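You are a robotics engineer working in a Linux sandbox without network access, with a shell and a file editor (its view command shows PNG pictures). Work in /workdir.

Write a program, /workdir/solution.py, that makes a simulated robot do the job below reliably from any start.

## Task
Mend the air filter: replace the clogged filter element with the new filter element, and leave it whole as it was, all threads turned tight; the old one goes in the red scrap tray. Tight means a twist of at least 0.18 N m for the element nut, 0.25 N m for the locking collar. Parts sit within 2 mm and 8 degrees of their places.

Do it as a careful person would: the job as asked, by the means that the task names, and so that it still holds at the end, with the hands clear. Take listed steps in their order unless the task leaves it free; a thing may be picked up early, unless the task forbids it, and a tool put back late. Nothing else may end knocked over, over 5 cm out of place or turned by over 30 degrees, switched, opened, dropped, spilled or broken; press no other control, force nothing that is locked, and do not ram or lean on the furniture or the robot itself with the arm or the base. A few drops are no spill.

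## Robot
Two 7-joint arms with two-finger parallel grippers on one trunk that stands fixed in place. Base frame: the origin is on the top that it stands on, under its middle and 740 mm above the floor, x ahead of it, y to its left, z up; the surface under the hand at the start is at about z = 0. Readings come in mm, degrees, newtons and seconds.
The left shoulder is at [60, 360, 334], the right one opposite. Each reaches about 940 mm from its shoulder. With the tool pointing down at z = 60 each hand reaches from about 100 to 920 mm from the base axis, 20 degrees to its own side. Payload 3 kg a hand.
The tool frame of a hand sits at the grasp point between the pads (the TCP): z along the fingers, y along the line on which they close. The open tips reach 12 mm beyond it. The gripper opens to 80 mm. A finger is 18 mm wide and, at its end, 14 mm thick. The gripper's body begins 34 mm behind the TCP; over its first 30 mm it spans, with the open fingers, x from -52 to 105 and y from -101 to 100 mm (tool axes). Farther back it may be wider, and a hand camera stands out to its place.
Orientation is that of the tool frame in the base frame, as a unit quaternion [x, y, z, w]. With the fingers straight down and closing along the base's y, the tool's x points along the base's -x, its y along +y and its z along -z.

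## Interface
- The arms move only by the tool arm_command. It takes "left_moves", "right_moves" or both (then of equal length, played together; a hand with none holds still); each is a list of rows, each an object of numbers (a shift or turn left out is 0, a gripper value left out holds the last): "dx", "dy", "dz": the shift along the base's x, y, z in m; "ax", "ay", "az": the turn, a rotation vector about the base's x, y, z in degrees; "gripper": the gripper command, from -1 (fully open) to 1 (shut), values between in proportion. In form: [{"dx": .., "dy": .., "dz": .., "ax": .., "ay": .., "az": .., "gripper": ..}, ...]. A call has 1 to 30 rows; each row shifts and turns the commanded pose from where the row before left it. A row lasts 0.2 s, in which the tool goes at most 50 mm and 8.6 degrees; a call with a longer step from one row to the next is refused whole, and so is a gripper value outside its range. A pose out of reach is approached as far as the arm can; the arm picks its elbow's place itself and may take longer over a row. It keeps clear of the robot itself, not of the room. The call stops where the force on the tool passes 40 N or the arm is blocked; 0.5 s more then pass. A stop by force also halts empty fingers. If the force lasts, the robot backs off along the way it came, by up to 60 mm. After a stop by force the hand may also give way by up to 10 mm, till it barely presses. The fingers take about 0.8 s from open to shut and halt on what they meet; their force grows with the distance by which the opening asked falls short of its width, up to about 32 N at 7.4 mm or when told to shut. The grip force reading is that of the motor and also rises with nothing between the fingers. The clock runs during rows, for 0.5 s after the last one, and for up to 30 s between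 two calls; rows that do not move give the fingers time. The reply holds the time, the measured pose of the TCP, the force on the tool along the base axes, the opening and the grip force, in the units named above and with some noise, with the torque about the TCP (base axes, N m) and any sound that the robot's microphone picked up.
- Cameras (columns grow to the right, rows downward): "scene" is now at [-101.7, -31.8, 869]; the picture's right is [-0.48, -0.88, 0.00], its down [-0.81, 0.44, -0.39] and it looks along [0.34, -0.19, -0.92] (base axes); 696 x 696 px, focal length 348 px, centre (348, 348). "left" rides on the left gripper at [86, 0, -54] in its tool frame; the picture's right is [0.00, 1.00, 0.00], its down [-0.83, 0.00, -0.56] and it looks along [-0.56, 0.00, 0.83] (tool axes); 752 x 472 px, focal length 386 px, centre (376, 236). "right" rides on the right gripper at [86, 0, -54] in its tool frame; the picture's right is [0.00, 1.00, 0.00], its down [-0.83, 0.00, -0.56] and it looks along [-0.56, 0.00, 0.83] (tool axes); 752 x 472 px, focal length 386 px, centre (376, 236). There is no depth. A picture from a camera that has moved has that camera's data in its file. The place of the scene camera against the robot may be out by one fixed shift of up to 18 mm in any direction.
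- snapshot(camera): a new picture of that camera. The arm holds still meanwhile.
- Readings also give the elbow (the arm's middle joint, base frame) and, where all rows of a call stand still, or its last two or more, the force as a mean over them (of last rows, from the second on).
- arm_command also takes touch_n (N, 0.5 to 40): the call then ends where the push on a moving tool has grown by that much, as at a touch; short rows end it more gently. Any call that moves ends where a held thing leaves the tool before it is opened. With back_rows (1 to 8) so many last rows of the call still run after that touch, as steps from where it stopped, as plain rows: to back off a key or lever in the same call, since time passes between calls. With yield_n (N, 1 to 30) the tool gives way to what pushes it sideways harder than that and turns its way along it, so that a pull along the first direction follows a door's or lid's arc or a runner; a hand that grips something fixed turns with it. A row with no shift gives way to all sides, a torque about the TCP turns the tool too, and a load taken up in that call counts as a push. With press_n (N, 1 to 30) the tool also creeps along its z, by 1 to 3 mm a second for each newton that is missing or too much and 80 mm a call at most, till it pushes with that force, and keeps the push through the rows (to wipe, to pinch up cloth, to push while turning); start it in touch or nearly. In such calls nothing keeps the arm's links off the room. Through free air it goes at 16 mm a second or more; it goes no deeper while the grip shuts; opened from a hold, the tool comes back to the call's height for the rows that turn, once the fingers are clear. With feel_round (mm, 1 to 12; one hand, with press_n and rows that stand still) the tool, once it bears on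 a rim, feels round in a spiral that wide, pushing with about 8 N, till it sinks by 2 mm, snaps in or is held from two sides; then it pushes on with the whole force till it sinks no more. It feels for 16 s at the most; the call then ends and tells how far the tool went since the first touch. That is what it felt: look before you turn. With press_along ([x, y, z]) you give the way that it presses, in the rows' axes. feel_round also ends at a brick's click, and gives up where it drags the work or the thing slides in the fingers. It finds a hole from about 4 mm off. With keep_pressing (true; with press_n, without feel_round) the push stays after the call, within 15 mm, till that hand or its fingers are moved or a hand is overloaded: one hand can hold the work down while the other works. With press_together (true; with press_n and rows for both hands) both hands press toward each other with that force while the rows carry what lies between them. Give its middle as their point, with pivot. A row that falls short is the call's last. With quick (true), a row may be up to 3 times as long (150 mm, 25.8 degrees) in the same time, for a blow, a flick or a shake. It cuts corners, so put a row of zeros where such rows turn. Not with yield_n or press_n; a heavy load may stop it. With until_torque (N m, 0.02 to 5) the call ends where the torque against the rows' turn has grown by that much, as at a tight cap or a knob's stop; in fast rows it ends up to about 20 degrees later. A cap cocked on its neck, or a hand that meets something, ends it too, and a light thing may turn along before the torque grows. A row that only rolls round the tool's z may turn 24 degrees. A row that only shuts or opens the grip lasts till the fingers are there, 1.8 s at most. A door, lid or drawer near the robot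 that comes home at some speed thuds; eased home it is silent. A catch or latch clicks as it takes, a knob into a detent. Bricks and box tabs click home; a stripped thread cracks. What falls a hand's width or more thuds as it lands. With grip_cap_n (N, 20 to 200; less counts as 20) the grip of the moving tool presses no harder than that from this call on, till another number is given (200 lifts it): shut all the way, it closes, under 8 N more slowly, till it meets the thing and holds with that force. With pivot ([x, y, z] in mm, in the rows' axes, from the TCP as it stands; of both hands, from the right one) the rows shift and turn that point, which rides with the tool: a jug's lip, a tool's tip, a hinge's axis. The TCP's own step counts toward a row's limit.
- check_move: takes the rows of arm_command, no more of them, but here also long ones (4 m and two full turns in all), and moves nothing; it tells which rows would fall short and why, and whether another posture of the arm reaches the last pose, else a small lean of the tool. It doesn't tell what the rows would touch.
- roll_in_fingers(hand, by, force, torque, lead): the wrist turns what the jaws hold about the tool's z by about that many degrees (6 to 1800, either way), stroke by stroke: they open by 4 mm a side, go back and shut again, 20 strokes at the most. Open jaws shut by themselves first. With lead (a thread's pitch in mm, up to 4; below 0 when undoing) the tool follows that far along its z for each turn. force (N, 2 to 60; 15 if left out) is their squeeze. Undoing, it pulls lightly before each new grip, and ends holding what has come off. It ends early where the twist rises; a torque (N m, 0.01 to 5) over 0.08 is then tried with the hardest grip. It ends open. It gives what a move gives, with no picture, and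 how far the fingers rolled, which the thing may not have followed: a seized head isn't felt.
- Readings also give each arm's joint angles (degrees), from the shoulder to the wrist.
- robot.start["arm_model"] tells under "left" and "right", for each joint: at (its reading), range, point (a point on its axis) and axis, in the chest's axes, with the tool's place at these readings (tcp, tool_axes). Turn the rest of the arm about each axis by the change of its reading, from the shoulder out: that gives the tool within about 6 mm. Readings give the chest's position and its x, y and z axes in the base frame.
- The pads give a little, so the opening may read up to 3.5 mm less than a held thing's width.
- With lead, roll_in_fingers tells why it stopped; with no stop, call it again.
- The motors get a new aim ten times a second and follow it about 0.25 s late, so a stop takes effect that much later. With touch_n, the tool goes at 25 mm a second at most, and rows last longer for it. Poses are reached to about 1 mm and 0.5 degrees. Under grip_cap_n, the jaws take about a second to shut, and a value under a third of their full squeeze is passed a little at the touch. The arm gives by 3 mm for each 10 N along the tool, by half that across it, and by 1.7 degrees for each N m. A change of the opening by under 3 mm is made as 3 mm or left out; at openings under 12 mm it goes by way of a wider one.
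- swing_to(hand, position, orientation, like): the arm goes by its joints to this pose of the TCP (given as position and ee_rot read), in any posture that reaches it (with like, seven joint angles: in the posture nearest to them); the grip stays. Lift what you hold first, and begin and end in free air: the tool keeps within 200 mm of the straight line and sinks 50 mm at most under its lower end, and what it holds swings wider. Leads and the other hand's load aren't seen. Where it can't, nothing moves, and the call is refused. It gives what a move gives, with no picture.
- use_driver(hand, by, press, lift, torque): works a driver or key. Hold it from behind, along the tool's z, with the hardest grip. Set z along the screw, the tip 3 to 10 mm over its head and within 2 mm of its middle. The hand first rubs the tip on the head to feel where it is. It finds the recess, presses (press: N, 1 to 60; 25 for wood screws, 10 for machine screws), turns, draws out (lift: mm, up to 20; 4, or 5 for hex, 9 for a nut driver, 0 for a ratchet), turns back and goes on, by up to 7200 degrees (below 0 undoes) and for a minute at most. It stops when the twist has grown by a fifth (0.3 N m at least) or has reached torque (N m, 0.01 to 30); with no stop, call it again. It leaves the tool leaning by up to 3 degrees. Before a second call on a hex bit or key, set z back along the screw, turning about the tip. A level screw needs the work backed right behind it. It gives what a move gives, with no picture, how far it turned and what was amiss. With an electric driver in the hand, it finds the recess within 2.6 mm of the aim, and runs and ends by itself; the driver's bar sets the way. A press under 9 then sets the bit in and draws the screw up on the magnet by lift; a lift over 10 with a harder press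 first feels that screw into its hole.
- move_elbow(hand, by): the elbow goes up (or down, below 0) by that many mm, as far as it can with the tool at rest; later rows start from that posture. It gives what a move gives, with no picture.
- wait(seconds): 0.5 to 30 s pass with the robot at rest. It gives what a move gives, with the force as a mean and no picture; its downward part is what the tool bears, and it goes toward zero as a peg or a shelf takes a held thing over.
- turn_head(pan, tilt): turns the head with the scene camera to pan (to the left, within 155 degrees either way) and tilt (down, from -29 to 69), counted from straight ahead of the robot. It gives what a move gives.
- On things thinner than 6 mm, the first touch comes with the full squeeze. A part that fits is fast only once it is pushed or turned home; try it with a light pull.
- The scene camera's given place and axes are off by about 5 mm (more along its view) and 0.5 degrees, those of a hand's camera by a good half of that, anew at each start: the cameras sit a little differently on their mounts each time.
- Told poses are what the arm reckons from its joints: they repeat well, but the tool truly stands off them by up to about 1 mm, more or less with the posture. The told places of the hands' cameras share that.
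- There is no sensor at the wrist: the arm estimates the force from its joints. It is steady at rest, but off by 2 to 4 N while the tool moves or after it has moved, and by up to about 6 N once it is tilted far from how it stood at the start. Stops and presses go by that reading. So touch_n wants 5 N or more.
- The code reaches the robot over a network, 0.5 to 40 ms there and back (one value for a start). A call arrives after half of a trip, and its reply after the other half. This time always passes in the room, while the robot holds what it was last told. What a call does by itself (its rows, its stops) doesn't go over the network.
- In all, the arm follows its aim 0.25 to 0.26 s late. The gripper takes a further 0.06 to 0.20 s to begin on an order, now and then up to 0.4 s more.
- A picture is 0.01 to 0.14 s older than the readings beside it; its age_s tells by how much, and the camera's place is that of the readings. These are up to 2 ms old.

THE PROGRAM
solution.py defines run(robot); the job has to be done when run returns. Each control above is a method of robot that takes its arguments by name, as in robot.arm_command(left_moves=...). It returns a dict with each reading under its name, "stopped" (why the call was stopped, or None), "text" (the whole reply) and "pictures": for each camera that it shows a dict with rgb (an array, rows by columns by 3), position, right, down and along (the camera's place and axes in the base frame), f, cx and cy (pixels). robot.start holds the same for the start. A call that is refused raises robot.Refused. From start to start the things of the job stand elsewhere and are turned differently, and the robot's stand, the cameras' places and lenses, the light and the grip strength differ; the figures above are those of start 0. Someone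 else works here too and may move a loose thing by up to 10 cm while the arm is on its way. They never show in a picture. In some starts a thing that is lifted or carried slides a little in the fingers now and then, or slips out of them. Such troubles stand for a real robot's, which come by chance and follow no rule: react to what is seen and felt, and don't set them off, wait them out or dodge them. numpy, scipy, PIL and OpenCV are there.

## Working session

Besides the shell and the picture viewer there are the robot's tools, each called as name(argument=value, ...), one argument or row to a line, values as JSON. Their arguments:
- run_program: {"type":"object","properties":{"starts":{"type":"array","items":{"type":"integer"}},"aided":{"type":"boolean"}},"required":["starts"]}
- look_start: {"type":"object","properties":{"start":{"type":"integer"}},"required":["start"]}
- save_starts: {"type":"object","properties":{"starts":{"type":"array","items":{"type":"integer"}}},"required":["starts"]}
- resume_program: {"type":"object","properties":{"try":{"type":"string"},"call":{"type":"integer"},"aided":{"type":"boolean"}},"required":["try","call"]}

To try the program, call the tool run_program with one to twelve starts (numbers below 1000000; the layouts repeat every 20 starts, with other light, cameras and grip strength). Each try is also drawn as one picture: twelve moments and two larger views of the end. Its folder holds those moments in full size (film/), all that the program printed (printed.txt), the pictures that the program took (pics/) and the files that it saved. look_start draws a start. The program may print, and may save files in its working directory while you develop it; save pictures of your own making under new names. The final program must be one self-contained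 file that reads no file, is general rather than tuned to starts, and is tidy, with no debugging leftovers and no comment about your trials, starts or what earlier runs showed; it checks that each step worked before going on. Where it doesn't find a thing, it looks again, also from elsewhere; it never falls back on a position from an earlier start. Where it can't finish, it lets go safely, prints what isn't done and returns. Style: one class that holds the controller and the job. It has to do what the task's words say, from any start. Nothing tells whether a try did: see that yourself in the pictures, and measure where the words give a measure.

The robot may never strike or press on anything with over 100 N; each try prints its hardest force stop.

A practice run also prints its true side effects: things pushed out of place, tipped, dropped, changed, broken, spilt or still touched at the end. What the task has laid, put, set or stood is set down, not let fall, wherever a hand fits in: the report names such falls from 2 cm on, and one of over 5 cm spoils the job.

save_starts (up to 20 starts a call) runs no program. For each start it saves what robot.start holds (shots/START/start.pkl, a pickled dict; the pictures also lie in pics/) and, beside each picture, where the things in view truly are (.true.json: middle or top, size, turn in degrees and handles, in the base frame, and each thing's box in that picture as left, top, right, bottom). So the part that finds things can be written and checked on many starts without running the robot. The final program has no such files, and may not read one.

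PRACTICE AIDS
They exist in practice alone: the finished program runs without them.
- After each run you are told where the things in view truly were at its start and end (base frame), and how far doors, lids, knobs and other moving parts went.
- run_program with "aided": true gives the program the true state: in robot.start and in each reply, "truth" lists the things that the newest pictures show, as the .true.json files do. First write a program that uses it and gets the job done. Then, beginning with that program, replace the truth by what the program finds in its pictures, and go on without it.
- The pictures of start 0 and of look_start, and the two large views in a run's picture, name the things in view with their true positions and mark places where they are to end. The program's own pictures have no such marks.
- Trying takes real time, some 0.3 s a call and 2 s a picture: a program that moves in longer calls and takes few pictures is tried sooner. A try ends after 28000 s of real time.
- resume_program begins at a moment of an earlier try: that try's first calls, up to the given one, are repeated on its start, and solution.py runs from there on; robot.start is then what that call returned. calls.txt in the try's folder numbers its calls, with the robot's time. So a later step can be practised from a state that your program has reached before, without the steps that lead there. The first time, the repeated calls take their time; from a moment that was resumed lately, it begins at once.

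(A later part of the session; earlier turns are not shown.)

```bash
cd /workdir; sed -n 324,350p dev/core.py; echo ......; sed -n 620,950p dev/core.py
```

```text
            black=ramp(grey, 0.05, 0.15) * (1 - blue) * dark,
            brown=rusty * (1 - red) * ramp(-light, 0.25, 0.55) * ramp(-yellow, -0.3, -0.2),
            wood=ramp(-np.hypot(warm, 0.8 * yellow), -0.12, -0.07) * ramp(light, -1.1, -0.8))
        return self.corrected(view, self.mount[self.hand])

    @staticmethod
    def corrected(view, mount):
        return view._replace(eye=view.eye + mount[:3] @ view.axes,
                             axes=Rotation.from_rotvec(mount[3:], degrees=True).as_matrix() @ view.axes)

    def match(self, view, name, place, reach, axis=UP):
        """Slide the part's outline over its colour; gives the best place and how well it fits."""
        radius, bottom, top = PARTS[name].mark
        chart = view.charts[PARTS[name].colour]
        quality = 0.0
        for limit in (reach, min(reach, 3)):
            middle = place + axis * (bottom + top) / 2
            depth = (middle - view.eye) @ view.axes[2]
            pixel = project(view, middle)
            if depth < 50 or np.any(np.abs(pixel - view.centre) > view.centre):
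                return place, 0.0
            edge = outline(view, cylinder(place, radius, bottom, top, axis))
            band, pad = max(2, round(2 * view.focal / depth)), int(limit * view.focal / depth) + 2
            corner = np.floor(edge.min(0)) - band - 1
            size = (edge.max(0) - corner + band + 3).astype(int)
            shape = np.zeros(4 * size[::-1], np.uint8)
            cv2.fillConvexPoly(shape, np.round(4 * (edge - corner) + 1.5).astype(np.int32), 255)
......
            gaps = np.linalg.norm(np.maximum(outside, 0), axis=1) + np.minimum(outside.max(1), 0)
            room = gaps.min(initial=room)
        if goal[5] > 60:
            bulge = -90 * SIDE[self.hand]
            balls = goal[:3] + attitude(goal).apply([(60, 0, -207), (86, bulge, -207), (190, 0.8 * bulge, -235)])
        else:
            back = at_height(shoulder(self.hand) - wrist(goal), 0)
            back /= np.linalg.norm(back)
            balls = wrist(goal) + np.array([(0, 0, 0), (88, -90, 0), (88, 0, 0), (88, 90, 0), (190, -70, 30),
                                            (190, 70, 30)]) @ [back, np.cross(UP, back), UP]
        return (np.linalg.norm(points[:, None] - balls, axis=2) - 78).min(initial=room)

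    def postures(self, name, point, tilt, yaws=None, prefer=None):
        """Poses for the TCP at this point that leave the hand room, with their rank, the best first."""
        middle = self.middle_yaw(point)
        prefer = (self.aim[self.hand][3] + middle) / 2 if prefer is None else prefer
        points = self.obstacles(name, housing=apart(point, self.axis) > 5)
        ranked = []
        for yaw in middle + np.arange(-150, 151, 15) if yaws is None else yaws:
            goal = pose(point, yaw, tilt)
            room = self.clearance(goal, PARTS[name].width + 22, points)
            if room > 0:
                misses = sum(np.abs(goal - missed).max() < 25 for missed in self.missed)
                folded = apart(wrist(goal), shoulder(self.hand)) < FOLDED
                ranked.append((min(room, 20) - abs(yaw - prefer) / 30 - 6 * misses - 12 * folded, goal))
        return sorted(ranked, key=lambda entry: -entry[0])

    def first_reachable(self, ranked):
        """The best pose that the arm reaches, with a little to spare toward the trunk."""
        for _, goal in ranked:
            spare = goal - np.r_[12 * goal[:2] / np.hypot(*goal[:2]), 8, 0, 0, 0]
            if self.reachable(*self.route(goal), raised(goal, 30), spare):
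                return goal
        return None

    def room(self, name, points):
        """How far the part, standing at these points, would keep off the other parts and the tray."""
        gaps = [apart(points, place) - PARTS[other].radius for other, place in self.others(name).items()]
        return np.min([*gaps, apart(points, self.tray.mean(0)) - 70], axis=0) - PARTS[name].radius

    def parking(self, name):
        """Bare places where the part can stand out of the way and be taken again, the best first."""
        cells = GRID[::4, ::4].reshape(-1, 3)
        free = self.free[::4, ::4].ravel() - PARTS[name].radius
        wide = name == 'bowl' or self.held == name and abs(self.level) > 15
        spare = [free - 25, apart(cells, self.axis) - (150 if wide else 115),
                 apart(cells, self.tray.mean(0)) - (170 if wide else 115), cells[:, 0] - 180]
        spare += [apart(cells, place) - (140 if wide or other == 'bowl' else 62)
                  for other, place in self.others(name).items() if other not in self.fitted]
        cost = apart(cells, self.axis) - 4 * np.minimum(np.min(spare, axis=0), 0)
        usable = ((free > 12) & (self.room(name, cells) > 20) & (apart(cells, self.axis) > 100)
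                  & (cells[:, 0] > 150) & (apart(cells, shoulder('left')) > FOLDED + 8))
        chosen = []
        for cell in cells[usable][np.argsort(cost[usable])]:
            if len(chosen) < 40 and all(apart(cell, other) > 35 for other in chosen + self.awkward):
                chosen.append(cell)
        return chosen

    def release_pose(self, name, goal, tilt, yaw):
        """Where the TCP sets the part down in the filter, in the tray or on the bench."""
        part = PARTS[name]
        yaws = [yaw - self.bowl_turn] if name == 'bowl' and goal == 'filter' else None
        if goal == 'filter':
            places = [self.seat(name)]
        elif goal == 'tray':
            middle = at_height(self.tray.mean(0), TRAY_FLOOR)
            places = [middle] + [at_height(middle + 0.4 * (corner - middle), TRAY_FLOOR) for corner in self.tray]
        else:
            places = self.parking(name)
        for place in places:
            ranked = self.postures(name, raised(place, part.grip), tilt, yaws, yaw if name == 'bowl' else None)
            found = self.first_reachable([entry for entry in ranked if goal != 'bench' or entry[0] > 8])
            if found is not None:
                return found
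        return None

    def plan(self, name, goal):
        """Choose the hand and the grasp with which the part can be both taken and set down."""
        for hand in SIDE:
            self.use(hand)
            place = self.seat(name) if name in self.fitted else self.places[name]
            point = raised(place, PARTS[name].grip)
            prefer = self.middle_yaw(point) - NUT_SWING / 2 if name == 'nut' and name in self.fitted else None
            options = []
            for tilt in (0, -14, 14, -27, 27) if 'element' in name else (0,):
                options.append(self.postures(name, point, tilt, prefer=prefer))
            for least in (5, -100):
                for ranked in options:
                    for entry in [entry for entry in ranked if entry[0] > least]:
                        grasp = self.first_reachable([entry])
                        if grasp is None:
                            continue
                        if self.release_pose(name, goal, grasp[5], grasp[3]) is not None:
                            return grasp
                        if name != 'bowl':
                            break
        if name in self.parked:
            self.awkward.append(self.parked.pop(name))
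        raise RuntimeError('no hand can bring the %s to the %s' % (name, goal))

    # ------------------------------------------------------------------ handling

    def lookout(self, goal):
        """Go above the goal, a little back from it so that the camera sees it at a slant, and look."""
        above = self.route(goal)[1]
        eye = above[:3] + attitude(goal).apply(CAMERA)
        slant = (24 if self.held else 32) - min(goal[5], 0)
        back = np.clip(eye[2] * np.tan(np.radians(slant)) - apart(eye, goal), 0, 130)
        for share in (1, 0.5, 0):
            way = self.route(above - np.r_[share * back * heading(goal[3]), 0, 0, 0])
            if apart(wrist(way[1]), shoulder(self.hand)) > FOLDED and self.reachable(*way, above):
                break
        self.go(*way)
        self.raise_elbow()
        return self.look()

    def still_open(self, name, goal):
        """Whether the hand can get to this pose, as things and the arm now stand."""
        return self.first_reachable(self.postures(name, goal[:3], goal[5], [goal[3]])) is not None

    def approach(self, name, goal):
        """Bring the open hand just over the part, following it if it has been moved; gives the grasp."""
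        part = PARTS[name]
        for _ in range(6):
            grasp = self.plan(name, goal)
            self.missed.append(grasp)
            hover = raised(grasp, part.height - part.grip + 28)
            self.grip(part.width + 22)
            if name in self.fitted:
                self.go(*self.route(grasp))
                self.settle(at_height(hover, max(hover[2], STUD_TOP + 20)))
                return grasp
            self.lookout(grasp)
            if apart(self.places[name], grasp) > 12 or not self.still_open(name, grasp):
                continue
            self.go(*self.route(grasp), hover)
            if name not in self.look()[1]:
                raise RuntimeError('the %s is not where it was' % name)
            if apart(self.places[name], grasp) < 12:
                grasp[:2] = hover[:2] = self.places[name][:2]
                self.settle(hover)
                return grasp
        raise RuntimeError('the hand did not get to the %s' % name)

    def holds(self, name):
        return abs(self.readings[self.hand + '_grip_width'] - PARTS[name].width) < (6 if name == 'seal' else 3.5)

    def take(self, name, grasp):
        """Close on the part and lift it clear."""
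        part = PARTS[name]
        if not self.move(grasp, step=5, touch_n=8) and self.measured()[2] > grasp[2] + 3:
            raise RuntimeError('the fingers did not get down to the %s' % name)
        if name == 'nut' and name in self.fitted:
            self.undo(name, *self.nut_arc())
        else:
            self.grip(0, grip_cap_n=part.squeeze)
        if not self.holds(name):
            raise RuntimeError('the fingers did not close on the %s' % name)
        self.missed.clear()
        self.held, self.level = name, grasp[5]
        here = self.aim[self.hand]
        if name in self.fitted:
            if name == 'bowl' and not all(self.comes_up() or self.comes_up() for _ in range(4)):
                self.loose.clear()
                raise RuntimeError('the collar still holds the bowl')
            if not self.holds(name):
                raise RuntimeError('the %s slipped out of the fingers' % name)
            self.go(at_height(here, STUD_TOP + part.grip + (22 if name == 'bowl' else 6)), step=5, touch_n=15)
            self.loose.clear()
            self.fitted.remove(name)
        else:
            self.go(raised(here, 20), step=10)
        self.places[name] = at_height(here[:3], 0)

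    def let_go(self):
        """Open the fingers and rise clear of what they held."""
        part = PARTS[self.held]
        self.grip(part.width + 20)
        self.held = None
        here = self.aim[self.hand]
        self.go(raised(here, part.height - part.grip + 28), step=15)

    def set_down(self, name, goal):
        """Stand the held part on the bench or in the tray."""
        yaw = self.aim[self.hand][3]
        for _ in range(5):
            release = self.release_pose(name, goal, self.level, yaw)
            if release is None:
                raise RuntimeError('no place was found for the %s' % name)
            view, _ = self.lookout(release)
            if goal == 'tray':
                if not self.in_tray(view, release):
                    self.find_tray()
                    continue
                clear = cv2.pointPolygonTest(self.tray[:, :2].astype(np.float32), tuple(release[:2]), True) > 24
            else:
                clear = self.room(name, release) > 10
            if clear and self.still_open(name, release):
                break
        else:
            raise RuntimeError('no place stayed free for the %s' % name)
        self.go(*self.route(release), raised(release, 22), step=35)
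        for _ in range(3):
            if self.holds(name) and self.measured()[2] > release[2] + 2.5:
                self.move(raised(release, -6), step=2, touch_n=6)
        if not self.holds(name) or self.measured()[2] > release[2] + 18:
            raise RuntimeError('the %s did not come down on the %s' % (name, goal))
        if name == 'bowl':
            self.bowl_turn += release[3] - yaw
        self.places[name] = self.parked[name] = raised(release[:3], -PARTS[name].grip)
        self.let_go()

    def fit(self, name):
        """Slide the held part down over the stud onto its seat."""
        part = PARTS[name]
        yaw = self.aim[self.hand][3]
        release = self.release_pose(name, 'filter', self.level, yaw)
        if release is None:
            raise RuntimeError('the %s cannot be brought over the filter' % name)
        if name == 'nut':
            release = self.astride(name, self.nut_arc()[1], THREADS[name].length)
        self.go(*self.route(release))
        self.settle(at_height(release, STUD_TOP + part.grip + (24 if name == 'bowl' else 10)))
        self.move(raised(release, -6), step=2.5, touch_n=7)
        for _ in range(2):
            if name != 'nut' and self.holds(name) and self.measured()[2] > release[2] + 2.5:
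                self.command([{}, {}], press_n=8, feel_round=5, press_along=[0, 0, -1])
                self.aim[self.hand] = self.measured()
        if not self.holds(name) or self.measured()[2] > release[2] + 9:
            raise RuntimeError('the %s did not go down over the stud' % name)
        if name == 'nut':
            self.start_nut()
        if name == 'bowl':
            self.bowl_turn += release[3] - yaw
        self.let_go()
        if not self.seated(self.snapshot(), name):
            raise RuntimeError('the %s does not sit in its place' % name)
        self.fitted.append(name)
        del self.places[name]

    def persist(self, work, remedy):
        """Do the work; after a mishap, free the hand, apply the remedy and do it again."""
        failed = False
        while True:
            try:
                if failed:
                    self.empty_hand()
                    remedy()
                return work()
            except RuntimeError as mishap:
                if not self.retries:
                    raise
                print('Trying again: %s.' % mishap)
                self.retries -= 1
                failed = True

    def bring(self, name, goal):
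        """Bring a part from the filter or the bench to the filter, the tray or the bench."""
        def work():
            if goal == ('filter' if name in self.fitted else 'bench'):
                return
            if name == 'bowl' and name in self.fitted and 'collar' not in self.loose:
                self.turn_collar(self.undo)
            self.take(name, self.approach(name, goal))
            if goal == 'filter':
                self.fit(name)
                return
            self.set_down(name, goal)
            view, seen = self.look()
            if name not in seen or goal == 'tray' and not self.in_tray(view, self.places[name]):
                raise RuntimeError('the %s is not where it was set down' % name)

        def remedy():
            if name in self.fitted:
                self.use('left')
                self.grip(80)
                if self.seated(self.lookout(pose(raised(self.axis, 215), self.middle_yaw(self.axis)))[0], name):
                    return
                self.fitted.remove(name)
            self.recover(name)
        self.persist(work, remedy)

    def empty_hand(self):
        """Set down whatever is still held, and rise."""
        name = self.held
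        self.call('wait', seconds=1.0)
        if name and self.holds(name) and name not in self.fitted:
            self.come_clear()
            self.set_down(name, 'bench')
        else:
            self.held = None
            self.grip(min(80, max(50, self.readings[self.hand + '_grip_width'] + 15)))
        self.come_clear()

    # ------------------------------------------------------------------ parts that went astray

    def search(self, name):
        """Find a part on the stud or on the bench; gives the middle and the axis of its mark."""
        self.come_clear()
        self.use('left')
        self.grip(80)
        decoys = []
        for view in self.sweep(self.places.get(name, self.axis)):
            on_stud = max((self.match(view, name, raised(self.axis, z), 4)
                           for z in range(PARTS[name].seat, STUD_TOP + 5, 6)), key=lambda entry: entry[1])
            guesses = [(raised(place, np.mean(PARTS[name].mark[1:])), None)
                       for place, _ in [on_stud] * bool(on_stud[1] > 0.35) + self.spot(view, name, 0.15)]
            if name == 'bowl':
                guesses.extend(self.spot_toppled(view))
            for guess, axis in guesses:
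                if all(np.linalg.norm(guess - decoy) > 20 for decoy in decoys):
                    found = self.inspect(name, guess)
                    if found and (name != 'bowl' or (found[0][2] > 50) == (axis is None)):
                        return found if axis is None else (found[0] + 2.5 * axis, axis)
                    decoys.append(guess)
        raise RuntimeError('the %s was not found' % name)

    def inspect(self, name, guess):
        """See what is there from all sides; gives its middle and axis if it has the part's shape."""
        points, views = self.obstacles(name), []
        for yaw in self.middle_yaw(guess) + np.array([135, 45, -45, -135]):
            for height in (115, 210, 320):
                goal = self.viewpoint(raised(guess, height) - min(0.8 * height, 180) * heading(yaw), yaw, 0)
                if self.clearance(goal, 80, points) > 20 and self.reachable(*self.route(goal), goal):
                    self.go(*self.route(goal), goal)
                    views.append(self.snapshot())
                    break
        return self.fit_cylinder(name, guess, views)

    @staticmethod
    def fit_cylinder(name, guess, views):
```

```bash
cd /workdir; sed -n 950,1275p dev/core.py
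```

```text
    def fit_cylinder(name, guess, views):
        """Lay the part's mark between the planes that graze its colour in these pictures."""
        radius, bottom, top = PARTS[name].mark
        ways, normals, offsets = heading(np.arange(0, 360, 15))[:, :2], [], []
        for view in views:
            pixel, scale = project(view, guess), view.focal / np.linalg.norm(guess - view.eye)
            mask = cv2.morphologyEx(view.charts[PARTS[name].colour], cv2.MORPH_CLOSE, disc(2)) > 0.4
            near = [blob for blob in blobs(mask) if cv2.pointPolygonTest(blob, pixel, True) > -12 * scale
                    and 8 < cv2.minEnclosingCircle(blob)[1] / scale + 4 < 45]
            if near:
                reach = ((max(near, key=cv2.contourArea)[:, 0] - view.centre) @ ways.T).max(0) + 0.3
                planes = np.c_[ways, -reach / view.focal] @ view.axes
                normals.append(planes / np.linalg.norm(planes, axis=1, keepdims=True))
                offsets.append(normals[-1] @ view.eye)
        if len(normals) < 2:
            return None
        normals, offsets = np.vstack(normals), np.concatenate(offsets)
        leans, azimuths = (angles.ravel() for angles in np.mgrid[0:91:5, 0:360:5])
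        axes = heading(azimuths) * np.sin(np.radians(leans))[:, None] + UP * np.cos(np.radians(leans))[:, None]
        cosines = np.abs(axes @ normals.T)
        targets = offsets - cosines * (top - bottom) / 2 - radius * np.sqrt(1 - np.minimum(cosines, 1) ** 2)
        weights = np.ones_like(targets)
        for _ in range(8):
            middles = np.linalg.solve(np.einsum('an,ni,nj->aij', weights, normals, normals),
                                      ((weights * targets) @ normals)[..., None])[..., 0]
            weights = 1 / (1 + (middles @ normals.T - targets) ** 2)
        best = weights.mean(1).argmax()
        if weights[best].mean() < 0.55 or middles[best][2] < -2:
            return None
        return middles[best], UP if leans[best] < 20 or name == 'bowl' else axes[best]

    def upside_down(self, name, place):
        return name == 'nut' and place[2] < -2.5

    def grasps(self, name, middle, axis):
        """Ways to take a part as it lies: their rank, the pose, and the tilt that turns the part most upright."""
        part = PARTS[name]
        _, bottom, top = part.mark
        floor = middle[2] - (top - bottom) / 2 * abs(axis[2]) - part.width / 2 * np.hypot(*axis[:2])
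        point = middle + min(part.grip - (bottom + top) / 2, (top - bottom) / 2 + 1.5) * axis
        yaws = np.degrees(np.arctan2(axis[1], axis[0])) + np.arange(-450, 451, 15)
        yaws = [yaw for yaw in yaws if abs(yaw - self.middle_yaw(point)) < 155]
        for tilt in (-20, -10, 0, 15, 30, 45):
            tips = 12 * np.cos(np.radians(tilt)) + 9 * abs(np.sin(np.radians(tilt)))
            for rank, grasp in self.postures(name, at_height(point, max(point[2], floor + tips + 1.5)), tilt, yaws):
                lean = np.degrees(np.arctan2(axis @ heading(grasp[3]), axis[2]))
                askew = np.degrees(np.arcsin(abs(axis @ heading(grasp[3] + 90))))
                level = np.clip(tilt - lean, -66 if name == 'bowl' else -25, 50)
                left = abs(tilt - lean - level)
                if askew < 35 and left < 80:
                    yield min(rank, 12) - (left + askew) / 2 - max(abs(tilt), abs(level)) / 10, grasp, level

    def pick_up(self, name, middle, axis):
        """Take a part as it lies, in such a way that the hand can turn it upright."""
        ends = (axis, -axis) if axis[2] < 0.3 and name != 'bowl' else (axis,)
        for hand in SIDE:
            self.use(hand)
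            options = [option for end in ends for option in self.grasps(name, middle, end)]
            for rank, grasp, level in sorted(options, key=lambda option: -option[0]):
                if self.first_reachable([(rank, grasp)]) is not None:
                    self.missed.append(grasp)
                    self.grip(PARTS[name].width + 22)
                    self.go(*self.route(grasp))
                    self.settle(raised(grasp, 30))
                    self.take(name, grasp)
                    self.level = level
                    return True
        return False

    def turn_over(self, name):
        """Pass the held part to the other hand, which takes it from its far side."""
        def way(gap):
            side = SIDE[self.hand]
            return [pose([400, 20 + 110 * side, 400], 55 * side), pose([390, 20 + 100 * side, 360], 80 * side, 45),
                    np.array([390, 20 + 70 * side, 350, 90 * side, 45, 90]),
                    np.array([390, 20 + gap * side, 350, 90 * side, 45, 90])]
        part, giver, taker = PARTS[name], self.hand, OTHER[self.hand]
        out = []
        try:
            for self.hand, gap in ((giver, 0), (taker, 2 * part.grip - part.height + 20)):
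                if self.hand == taker:
                    self.grip(part.width + 22)
                self.go(self.route(self.aim[self.hand])[0], way(gap)[0])
                out.append(self.hand)
                self.go(*way(gap)[1:])
                self.settle(way(gap)[-1])
            self.move(way(2 * part.grip - part.height)[-1], step=4, touch_n=8)
            self.grip(0, grip_cap_n=part.squeeze)
            if not self.holds(name):
                self.grip(part.width + 22)
                raise RuntimeError('the other hand did not get the %s' % name)
            self.hand = giver
            self.grip(part.width + 22)
            giver, taker = taker, giver
        finally:
            for self.hand in sorted(out, key=giver.__eq__):
                self.go(*way(0)[2::-1], step=30)
            self.use(giver)

    def recover(self, name):
        """Find a part that went astray and stand it, the right way up, on a bare place."""
        part = PARTS[name]
        for _ in range(6):
            middle, axis = self.search(name)
            place = raised(middle, -np.mean(part.mark[1:]))
            if axis[2] == 1 and apart(place, self.axis) < 4 and -3 < place[2] - part.seat < (9 if name == 'nut' else 5):
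                self.fitted.append(name)
                self.places.pop(name, None)
                return
            self.places[name] = at_height(place, 0)
            parked = axis[2] == 1 and (name == 'bowl' or apart(place, self.parked.get(name, self.axis)) < 18)
            if parked and not self.upside_down(name, place):
                return
            if not self.pick_up(name, middle, axis):
                if apart(self.places.get('bowl', self.axis), place) > 150 or 'bowl' in self.fitted:
                    raise RuntimeError('no hand gets at the %s' % name)
                self.awkward.append(self.places['bowl'])
                self.take('bowl', self.approach('bowl', 'bench'))
                self.set_down('bowl', 'bench')
                continue
            if parked:
                self.turn_over(name)
            self.set_down(name, 'bench')
        raise RuntimeError('the %s does not stay upright' % name)

    # ------------------------------------------------------------------ threads

    def nut_arc(self):
        middle = self.middle_yaw(self.axis)
        return middle - NUT_SWING / 2, middle + NUT_SWING / 2

    def astride(self, name, yaw, undone):
        """The hand on the nut or the collar, when that is so many degrees from tight."""
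        thread = THREADS[name]
        z = thread.grip + np.clip(undone, 0, thread.length) / 360 * thread.pitch
        return self.beside(yaw, z, 3) if name == 'collar' else pose(raised(self.axis, z), yaw)

    def wind_back(self, name, yaw):
        """Open the fingers and bring the hand round to this yaw."""
        undone = self.undone[name]
        self.grip(THREADS[name].width + 14)
        self.go(*[self.astride(name, step, undone) for step in np.linspace(self.aim[self.hand][3], yaw, 3)[1:]])
        if name == 'collar':
            self.raise_elbow()
        self.settle(self.astride(name, yaw, undone))

    def take_hold(self, name, yaw):
        self.wind_back(name, yaw)
        if abs(self.grip(0, grip_cap_n=200) - THREADS[name].width) > 4:
            raise RuntimeError('the fingers did not close on the %s' % name)

    def stroke(self, name, start, end, **options):
        """Take a new hold and turn; gives the angle, and whether the hand went the whole way."""
        self.take_hold(name, start)
        arrived = self.move(*[self.astride(name, yaw, self.undone[name] + yaw - start)
                              for yaw in np.linspace(start, end, 3)[1:]], **options)
        angle = self.measured()[3] - start
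        self.undone[name] += angle
        return abs(angle), arrived

    def comes_up(self):
        """Try the held part with a light, lasting pull; if it comes, the hand stays up."""
        before = self.measured()[2]
        goal = at_height(self.aim[self.hand], before + 3.5)
        rows = self.rows([goal], 1, 1)
        self.command(rows + [{}] * 4)
        if self.measured()[2] > before + 2:
            self.aim[self.hand] = goal
            return True
        self.command([{'dz': -row['dz']} for row in rows])
        return False

    def undo(self, name, low, high):
        """Turn till it is free of its thread; it is then still held."""
        length = THREADS[name].length
        limit = self.undone[name] + 2 * length
        while self.undone[name] < limit:
            if not self.stroke(name, low, high)[1]:
                raise RuntimeError('the %s does not turn' % name)
            here = self.aim[self.hand]
            if self.undone[name] > length - 30 and self.comes_up():
                if name == 'collar':
                    self.go(raised(here, 1), step=1)
                self.undone[name] = length
                self.loose.add(name)
                return
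        raise RuntimeError('the %s does not come off' % name)

    def start_nut(self):
        """Turn the held nut onto the stud, and feel that it has caught."""
        self.go(self.aim[self.hand] - [0, 0, 1.5, NUT_SWING, 0, 0])
        if not self.holds('nut') or self.comes_up():
            raise RuntimeError('the nut did not take its thread')
        self.undone['nut'] = THREADS['nut'].length - NUT_SWING

    def twists(self, name, yaws):
        """Turn from yaw to yaw, and give the twist that is read at rest at each."""
        for yaw in yaws:
            self.go(self.astride(name, yaw, self.undone[name]))
            yield self.readings[self.hand + '_torque'][2]

    def snug(self, name, low, high):
        """Turn on slowly till it is firm, or the fingers have slid over a facet; tells whether it is tight."""
        thread = THREADS[name]
        yaws = np.arange(high - 3, max(low, high - 54) - 1, -3)
        self.wind_back(name, high)
        idle = np.mean(list(self.twists(name, yaws[:10])))
        self.take_hold(name, high)
        last, peak = idle, 0.0
        for twist in self.twists(name, yaws):
            last, peak = twist, max(peak, (last + twist) / 2 - idle)
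            if peak > thread.firm:
                break
        self.undone[name] += self.measured()[3] - high
        return peak > 1.3 * thread.tight

    def tighten(self, name, low, high):
        """Turn till three strokes in a row have ended at the twist, and a last firm turn bears that out."""
        thread, stops = THREADS[name], 0
        limit = self.undone[name] - thread.length - 900
        while self.undone[name] > limit and (stops < 3 or self.undone[name] < 400):
            if stops >= 3 and self.snug(name, low, high):
                self.undone[name] = 0
                return
            near = self.undone[name] < high - low + 100
            angle, arrived = self.stroke(name, high, low, turn=3.9 if near else 8.2, until_torque=thread.stop)
            stops = 0 if arrived else stops + 1 if angle < 40 else 1
        self.undone[name] = thread.length
        raise RuntimeError('the %s did not run down and come tight' % name)

    def tighten_nut(self):
        low, high = self.nut_arc()
        self.go(self.astride('nut', low, self.undone['nut']), step=8)
        try:
            self.tighten('nut', low, high)
        finally:
            self.grip(45)
            self.go(raised(self.aim[self.hand], 30), step=15)

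    def beside(self, yaw, z, gap):
        """The level hand astride the filter."""
        return pose(raised(self.axis, z) + gap * heading(yaw), yaw, COLLAR_TILT)

    def way_in(self, yaw):
        return [pose(raised(self.axis, 290)), self.beside(50 * SIDE[self.hand], 240, 10),
                self.beside(yaw, 200, 10), self.beside(yaw, THREADS['collar'].grip + 2, 8)]

    def collar_arc(self):
        """Choose the hand for the collar, and the yaws between which it has room to swing."""
        def widest(yaws):
            runs = np.split(np.sort(yaws), np.flatnonzero(np.diff(np.sort(yaws)) > 5) + 1)
            return max(runs, key=len)
        for hand, least_room, least_swing in (('left', 10, 30), ('left', 4, 20), ('right', 10, 25), ('left', 0, 15),
                                              ('right', -3, 20), ('left', -8, 10), ('right', -8, 10)):
            working, self.hand, side = self.hand, hand, SIDE[hand]
            points = self.obstacles(housing=False)
            yaws = widest([yaw for yaw in side * np.arange(25, 111, 5)
                           if self.clearance(self.astride('collar', yaw, 0), 80, points) > least_room])
            self.hand = working
            if 5 * (len(yaws) - 1) < least_swing:
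                continue
            self.use(hand)
            self.go(*self.route(pose(raised(self.axis, 290))))
            yaws = widest([yaw for yaw in yaws if self.reachable(*self.way_in(yaw + 4 * side))])
            if 5 * (len(yaws) - 1) >= least_swing:
                return yaws[0], yaws[-1]
        raise RuntimeError('no hand has room at the collar')

    def turn_collar(self, work):
        """Take a level hand to the collar, do the work there, and take it out again."""
        self.grip(80)
        self.lookout(pose(raised(self.axis, 300), self.aim[self.hand][3]))
        low, high = self.collar_arc()
        if self.hand not in self.axes:
            self.calibrate(self.axis)
        way = self.way_in(5 * round((low + high) / 10))
        self.grip(80)
        self.go(*self.route(way[0]), *way[1:3])
        try:
            self.go(way[3], step=20)
            self.raise_elbow()
            work('collar', low, high)
        finally:
            self.grip(80)
            self.go(self.astride('collar', way[3][3], 360))
            self.raise_elbow()
            self.go(at_height(way[3], 90), *way[2::-1], step=30)

    # ------------------------------------------------------------------ the job

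    def fasten(self, name):
        """Put on the nut or the bowl and turn its thread tight; if that fails, seat it anew."""
        def work():
            self.bring(name, 'filter')
            if name == 'nut':
                self.tighten_nut()
            else:
                self.turn_collar(self.tighten)
        self.persist(work, lambda: self.bring(name, 'bench'))

    def mend(self):
        steps = [('look over the bench', self.survey, ())]
        steps += [('take off the ' + name, self.bring, (name, 'bench')) for name in ('bowl', 'nut', 'baffle', 'seal')]
        steps += [('put the old element in the tray', self.bring, ('old element', 'tray'))]
        steps += [('fit the ' + name, self.bring, (name, 'filter')) for name in ('new element', 'seal', 'baffle')]
        steps += [('fit and tighten the nut', self.fasten, ('nut',)),
                  ('fit the bowl and tighten the collar', self.fasten, ('bowl',))]
        for index, (_, step, arguments) in enumerate(steps):
            try:
                step(*arguments)
            except (RuntimeError, self.robot.Refused) as mishap:
                print('Stopped: %s. Not done: %s.' % (mishap, ', '.join(s[0] for s in steps[index:])))
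                try:
                    self.empty_hand()
                except (RuntimeError, self.robot.Refused) as mishap:
                    print('The hand is not clear: %s.' % mishap)
                return
        print('The filter is mended.')


def run(robot):
    FilterMender(robot).mend()
```

```bash
cd /workdir; cat dev/debug.py; cat dev/ed.py; cat dev/mk.sh; cat dev/f.sh; cat dev/x6.py; ls runs | tail -30
```

```text
# ======================================================================== development only
import pickle, time, traceback, functools
np.set_printoptions(precision=1, suppress=True, linewidth=220)
TRUE = {'bowl': 'clear filter bowl', 'nut': 'element nut', 'baffle': 'baffle disc', 'seal': 'element seal',
        'old element': 'clogged filter element', 'new element': 'new filter element'}
SHORT = {v: k for k, v in TRUE.items()}; SHORT.update({'locking collar': 'collar', 'slotted guard': 'guard', 'red scrap tray': 'tray', 'filter leaflet': 'leaflet', 'swirl ring': 'swirl'})
LOG = open('log.txt', 'w', buffering=1)
class Spy:
    def __init__(s, robot):
        s._r = robot; s.start = robot.start; s.Refused = robot.Refused; s.n = 0; s.t = 0; s.pics = 0; s.T = {}; s.job = None; s.tz = []; s.off = None; s.now = {}
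        s.note(robot.start)
    def log(s, *a): print('%4d %6.1f' % (s.n, s.t), *a, file=LOG)
    def note(s, rep):
        j = s.job
        s.now = {SHORT[t['name']]: t for t in rep.get('truth', []) if t['name'] in SHORT}
        for n, t in s.now.items():
            o = s.T.get(n); s.T[n] = t
            mine = j and (j.held or getattr(j, 'busy', None) or ('nut' if 'nut' in j.fitted and 'bowl' not in j.fitted else None))
            if o and j and not (n == mine or (mine == 'bowl' and n in ('collar', 'guard')) or n == 'collar' and j.aim[j.hand][5] > 60):
                d = np.array(t['centre']) - o['centre']
                if (np.abs(d).max() > 3 or abs(t['tilt'] - o['tilt']) > 5) and n not in ('collar', 'guard'): s.log('   !! MOVED', n, o['centre'], '->', t['centre'], 'tilt', t['tilt'], 'yaw', o['yaw'], t['yaw'])
        if j and j.held and j.held in s.now and 'left_position' in rep:
            t = s.now[j.held]; R = Rotation.from_quat(rep[j.hand + '_ee_rot'])
            off = np.r_[R.inv().apply(np.array(t['centre']) - rep[j.hand + '_position']), t['tilt']]
            if s.off is None or np.abs(off - s.off)[:3].max() > 1.7 or abs(off - s.off)[3] > 2.5:
                s.log('   held' if s.off is None else '   !! SLID', j.held, off, 'tcp', np.array(rep[j.hand + '_position']), 'w', rep[j.hand + '_grip_width']); s.off = off
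        if j and not j.held: s.off = None
    def __getattr__(s, name):
        f = getattr(s._r, name)
        def g(**k):
            s.n += 1
            rep = f(**k); s.t = rep.get('time', s.t)
            if name == 'check_move': return rep
            s.note(rep); j = s.job; h = j.hand
            if name == 'snapshot':
                p = dict(rep['pictures'][k['camera']]); cv2.imwrite('p%03d.png' % s.pics, p.pop('rgb')[..., ::-1])
                state = {k: v for k, v in vars(j).items() if k not in ('robot', 'readings', 'free', 'fixtures', 'leaflet')}
                state['readings'] = {k: v for k, v in j.readings.items() if k not in ('pictures', 'truth', 'arm_model')}
                pickle.dump((p, s.now, state), open('p%03d.pkl' % s.pics, 'wb')); s.pics += 1
                return rep
            s.tz.append(rep[h + '_torque'][2])
            extra = [x for x in rep['text'].split('\n') if not x.startswith(('stops so', 'time', 'left_', 'right_', 'left joints', 'right joints', 'chest', 'head', 'stopped', 'hardest press')) and not (name == 'move_elbow' and 'out of reach' in x)]
            if rep['stopped'] or extra or name not in ('arm_command', 'move_elbow'):
                s.log('     ', name if name != 'arm_command' else '', {a: b for a, b in k.items() if 'moves' not in a and a != 'hand'}, 'p', np.array(rep[h + '_position']), 'F', rep[h + '_ft_force'], 'Tz', rep[h + '_torque'][2], 'w', rep[h + '_grip_width'],
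                      (rep['stopped'] or '').replace('the force on the tool ', '')[:140].split('; the comm')[0], *[e[:160] for e in extra], *([s.now.get('nut', {}).get(k) for k in ('centre', 'yaw')] if 'roll' in name else []))
            return rep
        return g
def traced(name):
    f = getattr(FilterMender, name)
    @functools.wraps(f)
    def g(self, *a, **k):
        s = self.robot
        if name == 'take': self.busy = a[0]
        if name in ('bring', 'search', 'turn_collar', 'empty_hand', 'take', 'survey', 'turn_over'): s.log('>>', name, *[x for x in a if isinstance(x, (str, np.ndarray))], self.hand)
        if name == 'snug': s.tw = []; y0 = s.T.get(a[0], {}).get('yaw')
        try: r = f(self, *a, **k)
        except RuntimeError as e:
            if not getattr(e, 'told', 0): s.log('   !! FAIL in', name, ':', e); e.told = 1
            raise
        finally:
            if name == 'bring': self.busy = None
        if name == 'look':
            out = []
            for n in r[1]:
                t = s.now.get(n); est = self.tray.mean(0) if n == 'tray' else self.places[n]
                out.append('%s %s' % (n, (est[:2] - t['centre'][:2]) if t else est[:2]))
            s.log('   look p%03d' % (s.pics - 1), self.aim[self.hand], '; '.join(out))
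        elif name == 'calibrate': s.log('   calibrate', self.hand, self.axes[self.hand], np.round(self.mount[self.hand], 2).tolist(), 'true', s.T.get('collar', {}).get('centre'))
        elif name == 'map_bench':
            pickle.dump((self.free, self.fixtures, self.leaflet), open('bench.pkl', 'wb'))
            L = self.leaflet; t = s.T.get('leaflet')
            s.log('   leaflet', None if L is None else (L[0], L[L[:, 2] == 0][-1]), t and (t['centre'], t['yaw']), 'fixtures', len(self.fixtures), 'wall', self.wall)
        elif name in ('collar_arc', 'plan'): s.log('  ', name, self.hand, r)
        elif name in ('inspect',):
            t = s.T.get(a[0], {}); s.log('   inspect', a[0], a[1], 'p%03d' % (s.pics - 1), r and (r[0], np.round(r[1], 2).tolist()), 'true', t.get('centre'), t.get('tilt'))
        elif name == 'snug': s.log('   snug', a[0], r, 'yaw', y0, '->', s.T.get(a[0], {}).get('yaw'), 'undone %.0f' % self.undone[a[0]], 'idle %.2f' % np.mean(s.tw[0]), 'felt', np.round(np.array(s.tw[1]) - np.mean(s.tw[0]), 2).tolist(), 'grip', self.readings[self.hand + '_grasp_force'])
        elif name == 'pick_up': s.log('   pick_up', r, 'level', self.level)
        elif name == 'stroke':
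            t = s.now.get(a[0], {})
            if not r[1] or a[0] == 'nut' or s.n % 7 == 0: s.log('   stroke', a[0], np.round(r[0]), r[1], 'undone %.0f' % self.undone[a[0]], 'F', self.readings[self.hand + '_ft_force'], 'yaw', t.get('yaw'), 'z', t.get('centre', [0] * 3)[2], 'elbow', np.round(self.readings[self.hand + '_elbow']))
        elif name in ('bring', 'turn_collar'):
            s.log('   done', {n: (t['centre'], t['yaw'], t['tilt']) for n, t in s.T.items() if n == (a[0] if name == 'bring' else 'collar')})
        return r
    setattr(FilterMender, name, g)
for _n in TRACE if 'TRACE' in globals() else ('bring', 'search', 'turn_collar', 'empty_hand', 'take', 'survey', 'look', 'calibrate', 'map_bench', 'collar_arc', 'plan', 'stroke', 'fit', 'set_down', 'approach', 'inspect', 'pick_up', 'turn_over', 'recover', 'snug'):
    if hasattr(FilterMender, _n): traced(_n)
_twists = FilterMender.twists
def _logged(self, name, yaws):
    self.robot.tw.append([])
    for t in _twists(self, name, yaws): self.robot.tw[-1].append(t); yield t
FilterMender.twists = _logged
def restore(j, run, i):
    p, T, state = pickle.load(open('/workdir/runs/%s/p%03d.pkl' % (run, i), 'rb')); state.pop('readings', None)
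    vars(j).update(state); j.free, j.fixtures, j.leaflet = pickle.load(open('/workdir/runs/%s/bench.pkl' % run, 'rb'))
    for h in SIDE: j.aim[h] = j.measured(h)
def run(robot):
    s = Spy(robot); t0 = time.process_time()
    job = s.job = FilterMender(s)
    try: (experiment if 'experiment' in globals() else FilterMender.mend)(job)
    except Exception: s.log(traceback.format_exc()); print(traceback.format_exc()[-300:])
    s.log('END cpu %.0f' % (time.process_time() - t0), {n: (t['centre'], t['yaw'], t['tilt']) for n, t in s.T.items()})
import re
class Ed:
    def __init__(s,f='/workdir/dev/core.py'): s.f=f; s.s=open(f).read()
    def rep(s,a,b):
        assert s.s.count(a)==1,(s.s.count(a),a); s.s=s.s.replace(a,b)
    def method(s,name,text):
        """replace a whole method (text may hold several, or be empty)"""
        m=re.search(r'^(    @\w+\n)?    def %s\(.*?(?=^    def |^    @|^    # -----|^\n\ndef |\Z)'%name,s.s,re.S|re.M); assert m,name
        tail='' if s.s[m.end():].startswith('\n\ndef') else '\n'
        s.s=s.s[:m.start()]+(text.strip('\n')+'\n'+tail if text else '')+s.s[m.end():]
    def save(s): open(s.f,'w').write(s.s)
#!/bin/sh
cd /workdir; cat dev/core.py dev/debug.py $1 > solution.py; python -m py_compile solution.py
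#!/bin/sh
grep -v 'hardest press\|move_elbow' /workdir/runs/$1/log.txt | awk -v a=$2 -v b=$3 '$1>=a && $1<=b' | sed 's/stopped in row/row/; s/(left hand): changed by as much as was asked/touch/; s/(right hand): changed by as much as was asked/touch/; s/elbow \[.*//; s/  */ /g' | cut -c1-${4:-190}
# practice only: let go of held parts at random, to exercise the recovery
_plain = Spy.__getattr__
def _dropping(s, name):
    g = _plain(s, name)
    if name != 'arm_command': return g
    def h(**k):
        j = s.job; key = j.hand + '_moves'; rows = k[key]
        if 'rng' not in vars(s): s.rng = np.random.default_rng(int(abs(s.start['left_position'][0] * 10 + s.start['right_position'][1] * 1000))); s.drops = 0
        far = sum(np.linalg.norm([r.get(a, 0) for a in ('dx', 'dy', 'dz')]) for r in rows)
        if j.held and len(k) == 1 and far > 0.015 and j.aim[j.hand][5] < 60 and s.drops < 4 and s.rng.random() < DROP * (2 if far > 0.1 else 1):
            i = int(s.rng.integers(len(rows))); rows = [dict(r) for r in rows[:i + 3]]; rows[i]['gripper'] = float(1 - (PARTS[j.held].width + 12) / 40)
            s.drops += 1; held, j.held = j.held, None; j.busy = held
            g(**{key: rows + [{}] * 2}); rep = g(**{key: [{'gripper': 1.0}]}); j.held = held
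            s.log('   !! DROP', held, 'at', np.array(rep[j.hand + '_position']), 'w', rep[j.hand + '_grip_width'])
            return {**rep, 'stopped': 'the held thing left the tool'}
        return g(**k)
    return h
Spy.__getattr__ = _dropping
DROP = 0.06
043_start116
044_start116
045_start116
046_start116
047_start116
048_start110
048_start111
048_start112
048_start113
048_start114
048_start115
048_start117
048_start119
048_start120
048_start121
048_start122
048_start127
049_start119
050_start119
050_start123
050_start124
050_start125
050_start126
050_start128
050_start129
050_start130
050_start131
050_start137
050_start142
050_start147
```

```bash
cd /workdir; sh dev/f.sh 050_start142 480 900 200 | head -120
```

```text
 490 534.5 look p020 [ 300.1 -309.2 158.4 -161. 0. 0. ] nut [ 0.4 -0.8]; baffle [-3.3 -0.6]; new element [-1.1 1.5]
 492 536.4 held seal [ 0.7 -0.6 9.4 0. ] tcp [ 291.5 -312.8 34.4] w 23.2
 493 539.4 {'touch_n': 6} p [ 292.1 -312.9 13. ] F [-0.8, 1.5, 2.8] Tz -0.12 w 23.2 row 13 touch
 496 541.3 look p021 [ 292.1 -312.9 35.6 -161. 0. 0. ] nut [ 6. -2.6]; seal [-0.3 0.2]
 496 541.3 done {'seal': ([293.0, -313.0, 4.0], -108.0, 0)}
 496 541.3 >> bring old element tray left
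 498 541.3 plan left [ 179.4 59.5 100. -143.3 0. 0. ]
 503 547.9 >> take old element [ 179.4 59.5 100. -143.3 0. 0. ] left
 506 554.4 held old element [ 0.9 -0.1 12.2 0. ] tcp [179.3 59.4 164.2] w 24.0
 510 556.0 look p022 [ 179.5 -102.3 175. -137.2 0. 0. ] tray [-3.5 -1.5]; nut [-3. 1.]; baffle [-4.9 -1.9]; seal [-6.4 1.3]; new element [-2. -0.1]
 513 561.0 {'touch_n': 6} p [ 167.8 -114.1 34.3] F [-1.4, -0.6, 1.8] Tz -0.29 w 24.0 row 14 touch
 516 563.2 look p023 [ 167.8 -114.1 68.3 -137.3 0.2 0.2] tray [-3.3 -2.4]; nut [-1.4 3.6]; baffle [-3.8 -0.2]; old element [-0.1 -0.9]; new element [-0.6 -0.9]
 516 563.2 done {'old element': ([168.0, -112.0, 22.0], -85.0, 0)}
 516 563.2 >> bring new element filter left
 519 563.2 plan left [ 8.4 -104.9 30. -126.3 0. 0. ]
 525 568.1 look p024 [ 8.4 -104.9 165. -126.3 0. 0. ] nut [-5.8 0.1]; new element [-1.4 -1.3]
 528 569.8 look p025 [ 8.4 -104.9 64. -126.3 0. 0. ] new element [ 0.1 -0.3]
 531 572.0 >> take new element [ 9.1 -104.3 30. -126.3 0. 0. ] left
 532 573.9 {'touch_n': 8} p [ 8.9 -103.7 43.7] F [-0.5, 0.6, 1.5] Tz -0.24 w 46.0 left hand out of reach, approached as far as the arm can: row 5 (row 5: the arm would meet the robot's body; short by 
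 532 573.9 !! FAIL in take : the fingers did not get down to the new element
 532 573.9 >> empty_hand left
 533 575.4 wait {'seconds': 1.0} p [ 9. -103.8 43.8] F [-0.6, 0.6, 1.5] Tz -0.25 w 46.0 
 536 580.4 >> search new element left
 543 583.7 look p026 [ 9.1 -54.3 310. -90. 0. 0. ] tray [-4.5 -4.2]; nut [-4.4 -2.3]; baffle [-6.4 -1.4]; seal [-6.8 -2.3]; new element [-1.5 -3.5]
 555 583.7 inspect new element [ 7.5 -107.6 18. ] p026 None true [9.0, -104.0, 18.0] 0
 563 583.7 inspect new element [177.6 2.3 18. ] p026 None true [9.0, -104.0, 18.0] 0
 569 586.9 look p027 [ 70. 80. 310. 0. 0. 0.] tray [-0.1 -2.3]; bowl [ 2.2 -4.9]; nut [ 0.2 -1.9]; baffle [ 1.8 -6.1]; seal [ 0.2 -4.5]; new element [ 2.2 -0.8]
 572 588.5 look p028 [220. -70. 310. 0. 0. 0.] tray [10.7 -5.1]; nut [ 2.7 -1.6]; baffle [ 2.5 -3.5]; seal [ 1.7 -3. ]
 584 596.9 inspect new element [ 226.5 -267.1 18. ] p031 None true [9.0, -104.0, 18.0] 0
 588 604.4 look p032 [ 220. -220. 310. 0. 0. 0.] tray [ 9.8 -4.7]; nut [ 3.2 -2.1]; baffle [ 2.5 -2.4]; seal [ 1.3 -2.2]
 591 606.5 look p033 [217.3 78.7 308. -0. -0.5 -0.2] tray [ 8.9 -3.8]; bowl [ 1.8 -3.1]; nut [ 1. -0.8]
 595 608.1 look p034 [370. -70. 310. 0. 0. 0.] bowl [ 2.4 -1.8]
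 598 610.4 look p035 [220. 230. 310. 0. 0. 0.] 
 601 614.0 look p036 [ 370. -220. 310. 0. 0. 0.] bowl [ 3.9 -0.7]
 604 616.8 look p037 [370. 80. 310. 0. 0. 0.] 
 607 618.2 look p038 [370. 230. 310. 0. 0. 0.] 
 610 622.6 look p039 [ 163.3 -45. 310. -150. 0. 0. ] tray [-4.5 -0.7]; nut [-5.1 0.6]; baffle [-6.3 1.8]; seal [-7.7 0.3]; old element [-3.8 -1.3]; new element [-4.3 0.2]
 622 637.5 inspect new element [ 323.7 -213.4 18. ] p043 None true [9.0, -104.0, 18.0] 0
 634 637.5 inspect new element [ -55.3 -462.2 18. ] p043 None true [9.0, -104.0, 18.0] 0
 637 640.6 look p044 [ 163.3 -195. 310. -150. 0. 0. ] tray [-3.4 -1.3]; nut [-3.6 -0.4]; baffle [-4.8 -0.5]; seal [-6.2 0.1]; old element [-3. -1.5]; new element [-2.9 0.7]
 640 642.7 look p045 [ 163.3 105. 310. -150. 0. 0. ] tray [-4.2 3.4]; nut [-5.4 4.9]; baffle [-7.1 1.1]; new element [-4.3 2. ]
 652 656.2 inspect new element [ 310.6 -173.1 18. ] p049 None true [9.0, -104.0, 18.0] 0
 655 659.2 look p050 [ 313.3 -45. 310. -150. 0. 0. ] tray [-3.2 1.8]; bowl [-4.7 -0.2]; nut [-3. 3.2]; baffle [-6. 0.3]; seal [-5.1 4.1]; new element [-4. 2.2]
 658 660.7 look p051 [ 313.3 -195. 310. -150. 0. 0. ] tray [-2.3 -1. ]; bowl [-4. -2.4]; nut [-2.5 0.6]; baffle [-3.4 0.7]; seal [-5.1 0.3]; new element [-3.6 2. ]
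 670 674.2 inspect new element [319.4 -90. 18. ] p055 None true [9.0, -104.0, 18.0] 0
 673 677.3 look p056 [ 313.3 105. 310. -150. 0. 0. ] tray [-3.9 5.3]; bowl [-5.8 1.8]; nut [-4.3 5.3]; baffle [-7.6 1. ]; seal [-6.6 7.4]; new element [-4.1 3. ]
 677 679.2 look p057 [ 463.3 -45. 315. -150. 0. 0. ] tray [-1.1 2.9]; nut [-2. 3.6]; baffle [-6.9 0.6]; new element [-5.1 3.2]
 680 681.5 look p058 [ 313.3 255. 310. -150. 0. 0. ] tray [ 163.1 -103. ]; nut [-4.8 9.6]; baffle [-8.2 3.7]; new element [-4.5 4.1]
 692 697.5 inspect new element [ 229.5 -229.8 18. ] p062 None true [9.0, -104.0, 18.0] 0
 695 700.8 look p063 [ 463.3 -195. 310. -150. 0. 0. ] tray [0.1 0.8]; nut [-0.7 2.6]; baffle [-5.7 0.9]; seal [-3.9 2.5]; new element [-4.4 4.1]
 695 700.8 inspect new element [ 639.7 -393.1 18. ] p063 None true [9.0, -104.0, 18.0] 0
 698 703.9 look p064 [ 463.3 105. 315. -150. 0. 0. ] tray [ 165.3 -107.1]; nut [-2.6 5.8]; new element [-5.6 3.4]
 701 705.5 look p065 [ 463.3 255. 315. -150. 0. 0. ] tray [ 162.6 -102.9]; new element [-5.6 3.8]
 701 705.5 !! FAIL in search : the new element was not found
 701 705.5 >> empty_hand left
 702 707.1 wait {'seconds': 1.0} p [462.3 255.5 315.3] F [-1.9, -0.5, 3.2] Tz -0.07 w 80.0 
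 705 708.6 >> search new element left
 713 715.0 look p066 [ 53.4 -100.2 310. -180. 0. 0. ] new element [-3.1 1.7]
 727 716.9 inspect new element [ 5.9 -102.3 18. ] p067 None true [9.0, -104.0, 18.0] 0
 730 722.1 look p068 [ 70. -70. 310. 0. 0. 0.] tray [ 1.5 -2.4]; bowl [ 2.6 -4. ]; nut [ 1. -2.1]; baffle [ 2.7 -4.9]; seal [ 0.9 -3.9]; new element [ 3.4 -1.1]
 743 727.7 inspect new element [ 19.8 -36.9 18. ] p069 None true [9.0, -104.0, 18.0] 0
 747 733.0 look p070 [ 70. 80. 310. 0. 0. 0.] tray [-0.5 -2.6]; bowl [ 1.6 -5.1]; nut [-0.2 -2. ]; baffle [-1.1 -2.9]; seal [-0.5 -5.3]; new element [ 1.3 -0.6]
 750 734.6 look p071 [220. -70. 310. 0. 0. 0.] tray [ 9.3 -4.5]; nut [ 1.9 -1.2]; baffle [ 0.8 -1.2]; seal [ 0.6 -2.6]; old element [ 3.3 -2.9]
 755 737.2 inspect new element [ 576.6 -277.2 18. ] p072 None true [9.0, -104.0, 18.0] 0
 755 737.2 inspect new element [ 654.5 -311. 18. ] p072 None true [9.0, -104.0, 18.0] 0
 758 739.4 look p073 [ 220. -220. 310. 0. 0. 0.] tray [ 9.5 -5.2]; nut [ 2.9 -2.2]; baffle [ 2.2 -2.5]; seal [ 1.1 -2.2]; old element [ 3.8 -2.3]
 761 739.4 inspect new element [ 575.9 -427.6 18. ] p073 None true [9.0, -104.0, 18.0] 0
 775 747.9 inspect new element [ 229.1 -276.9 18. ] p076 None true [9.0, -104.0, 18.0] 0
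 775 747.9 inspect new element [ 656.4 -461.5 18. ] p076 None true [9.0, -104.0, 18.0] 0
 779 755.5 look p077 [220. 80. 310. 0. 0. 0.] tray [ 8.7 -3.6]; bowl [ 1.4 -2.8]; nut [ 0.7 -0.9]; old element [ 2.1 -3.9]
 783 757.1 look p078 [370. -70. 310. 0. 0. 0.] bowl [ 2.3 -1.7]
 786 759.4 look p079 [220. 230. 310. 0. 0. 0.] 
 798 772.8 inspect new element [ 335.6 -176.5 18. ] p083 None true [9.0, -104.0, 18.0] 0
 801 779.4 look p084 [ 369.3 -221.3 307.2 -0.2 -0.2 -0.2] 
 804 781.4 look p085 [370. 80. 310. 0. 0. 0.] 
 807 782.9 look p086 [370. 230. 310. 0. 0. 0.] 
 810 787.4 look p087 [ 163.3 -45. 310. -150. 0. 0. ] tray [-5.2 -1.6]; nut [-5.8 -0.3]; baffle [-7.5 -3.1]; seal [-8.4 -1.3]; old element [-4.2 -1.9]; new element [-5. -0.7]
 822 801.3 inspect new element [ 317.1 -200.1 18. ] p091 None true [9.0, -104.0, 18.0] 0
 825 804.3 look p092 [ 163.3 -195. 310. -150. 0. 0. ] tray [-3.7 -0.9]; nut [-3.9 -0.2]; baffle [-5.1 -0.4]; seal [-6.5 0. ]; old element [-3.2 -1.3]; new element [-3.2 1.1]
 839 808.0 inspect new element [-56.9 5.3 18. ] p093 None true [9.0, -104.0, 18.0] 0
 842 809.9 look p094 [ 163.3 105. 310. -150. 0. 0. ] tray [-4.3 3.5]; nut [-5.8 4.7]; baffle [-7.3 6.7]; new element [-4.4 2.5]
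 854 823.6 inspect new element [ 310.2 -173.3 18. ] p098 None true [9.0, -104.0, 18.0] 0
 857 826.7 look p099 [ 313.3 -45. 310. -150. 0. 0. ] tray [-3.4 1.5]; bowl [-5. -0.7]; nut [-3.7 2.2]; baffle [-6.5 -1. ]; seal [-6. 2.4]; new element [-4.4 2. ]
 871 830.0 inspect new element [ 120.5 -423.4 18. ] p100 None true [9.0, -104.0, 18.0] 0
 874 832.9 look p101 [ 313.3 -195. 310. -150. 0. 0. ] tray [-1.7 -0.2]; bowl [-3.5 -1.8]; nut [-2.1 1.3]; baffle [-4.5 0.2]; seal [-4.3 1.2]; new element [-3. 2.4]
 886 846.6 inspect new element [319.4 -89.5 18. ] p105 None true [9.0, -104.0, 18.0] 0
 899 864.5 inspect new element [231.7 71.4 18. ] p109 None true [9.0, -104.0, 18.0] 0
```

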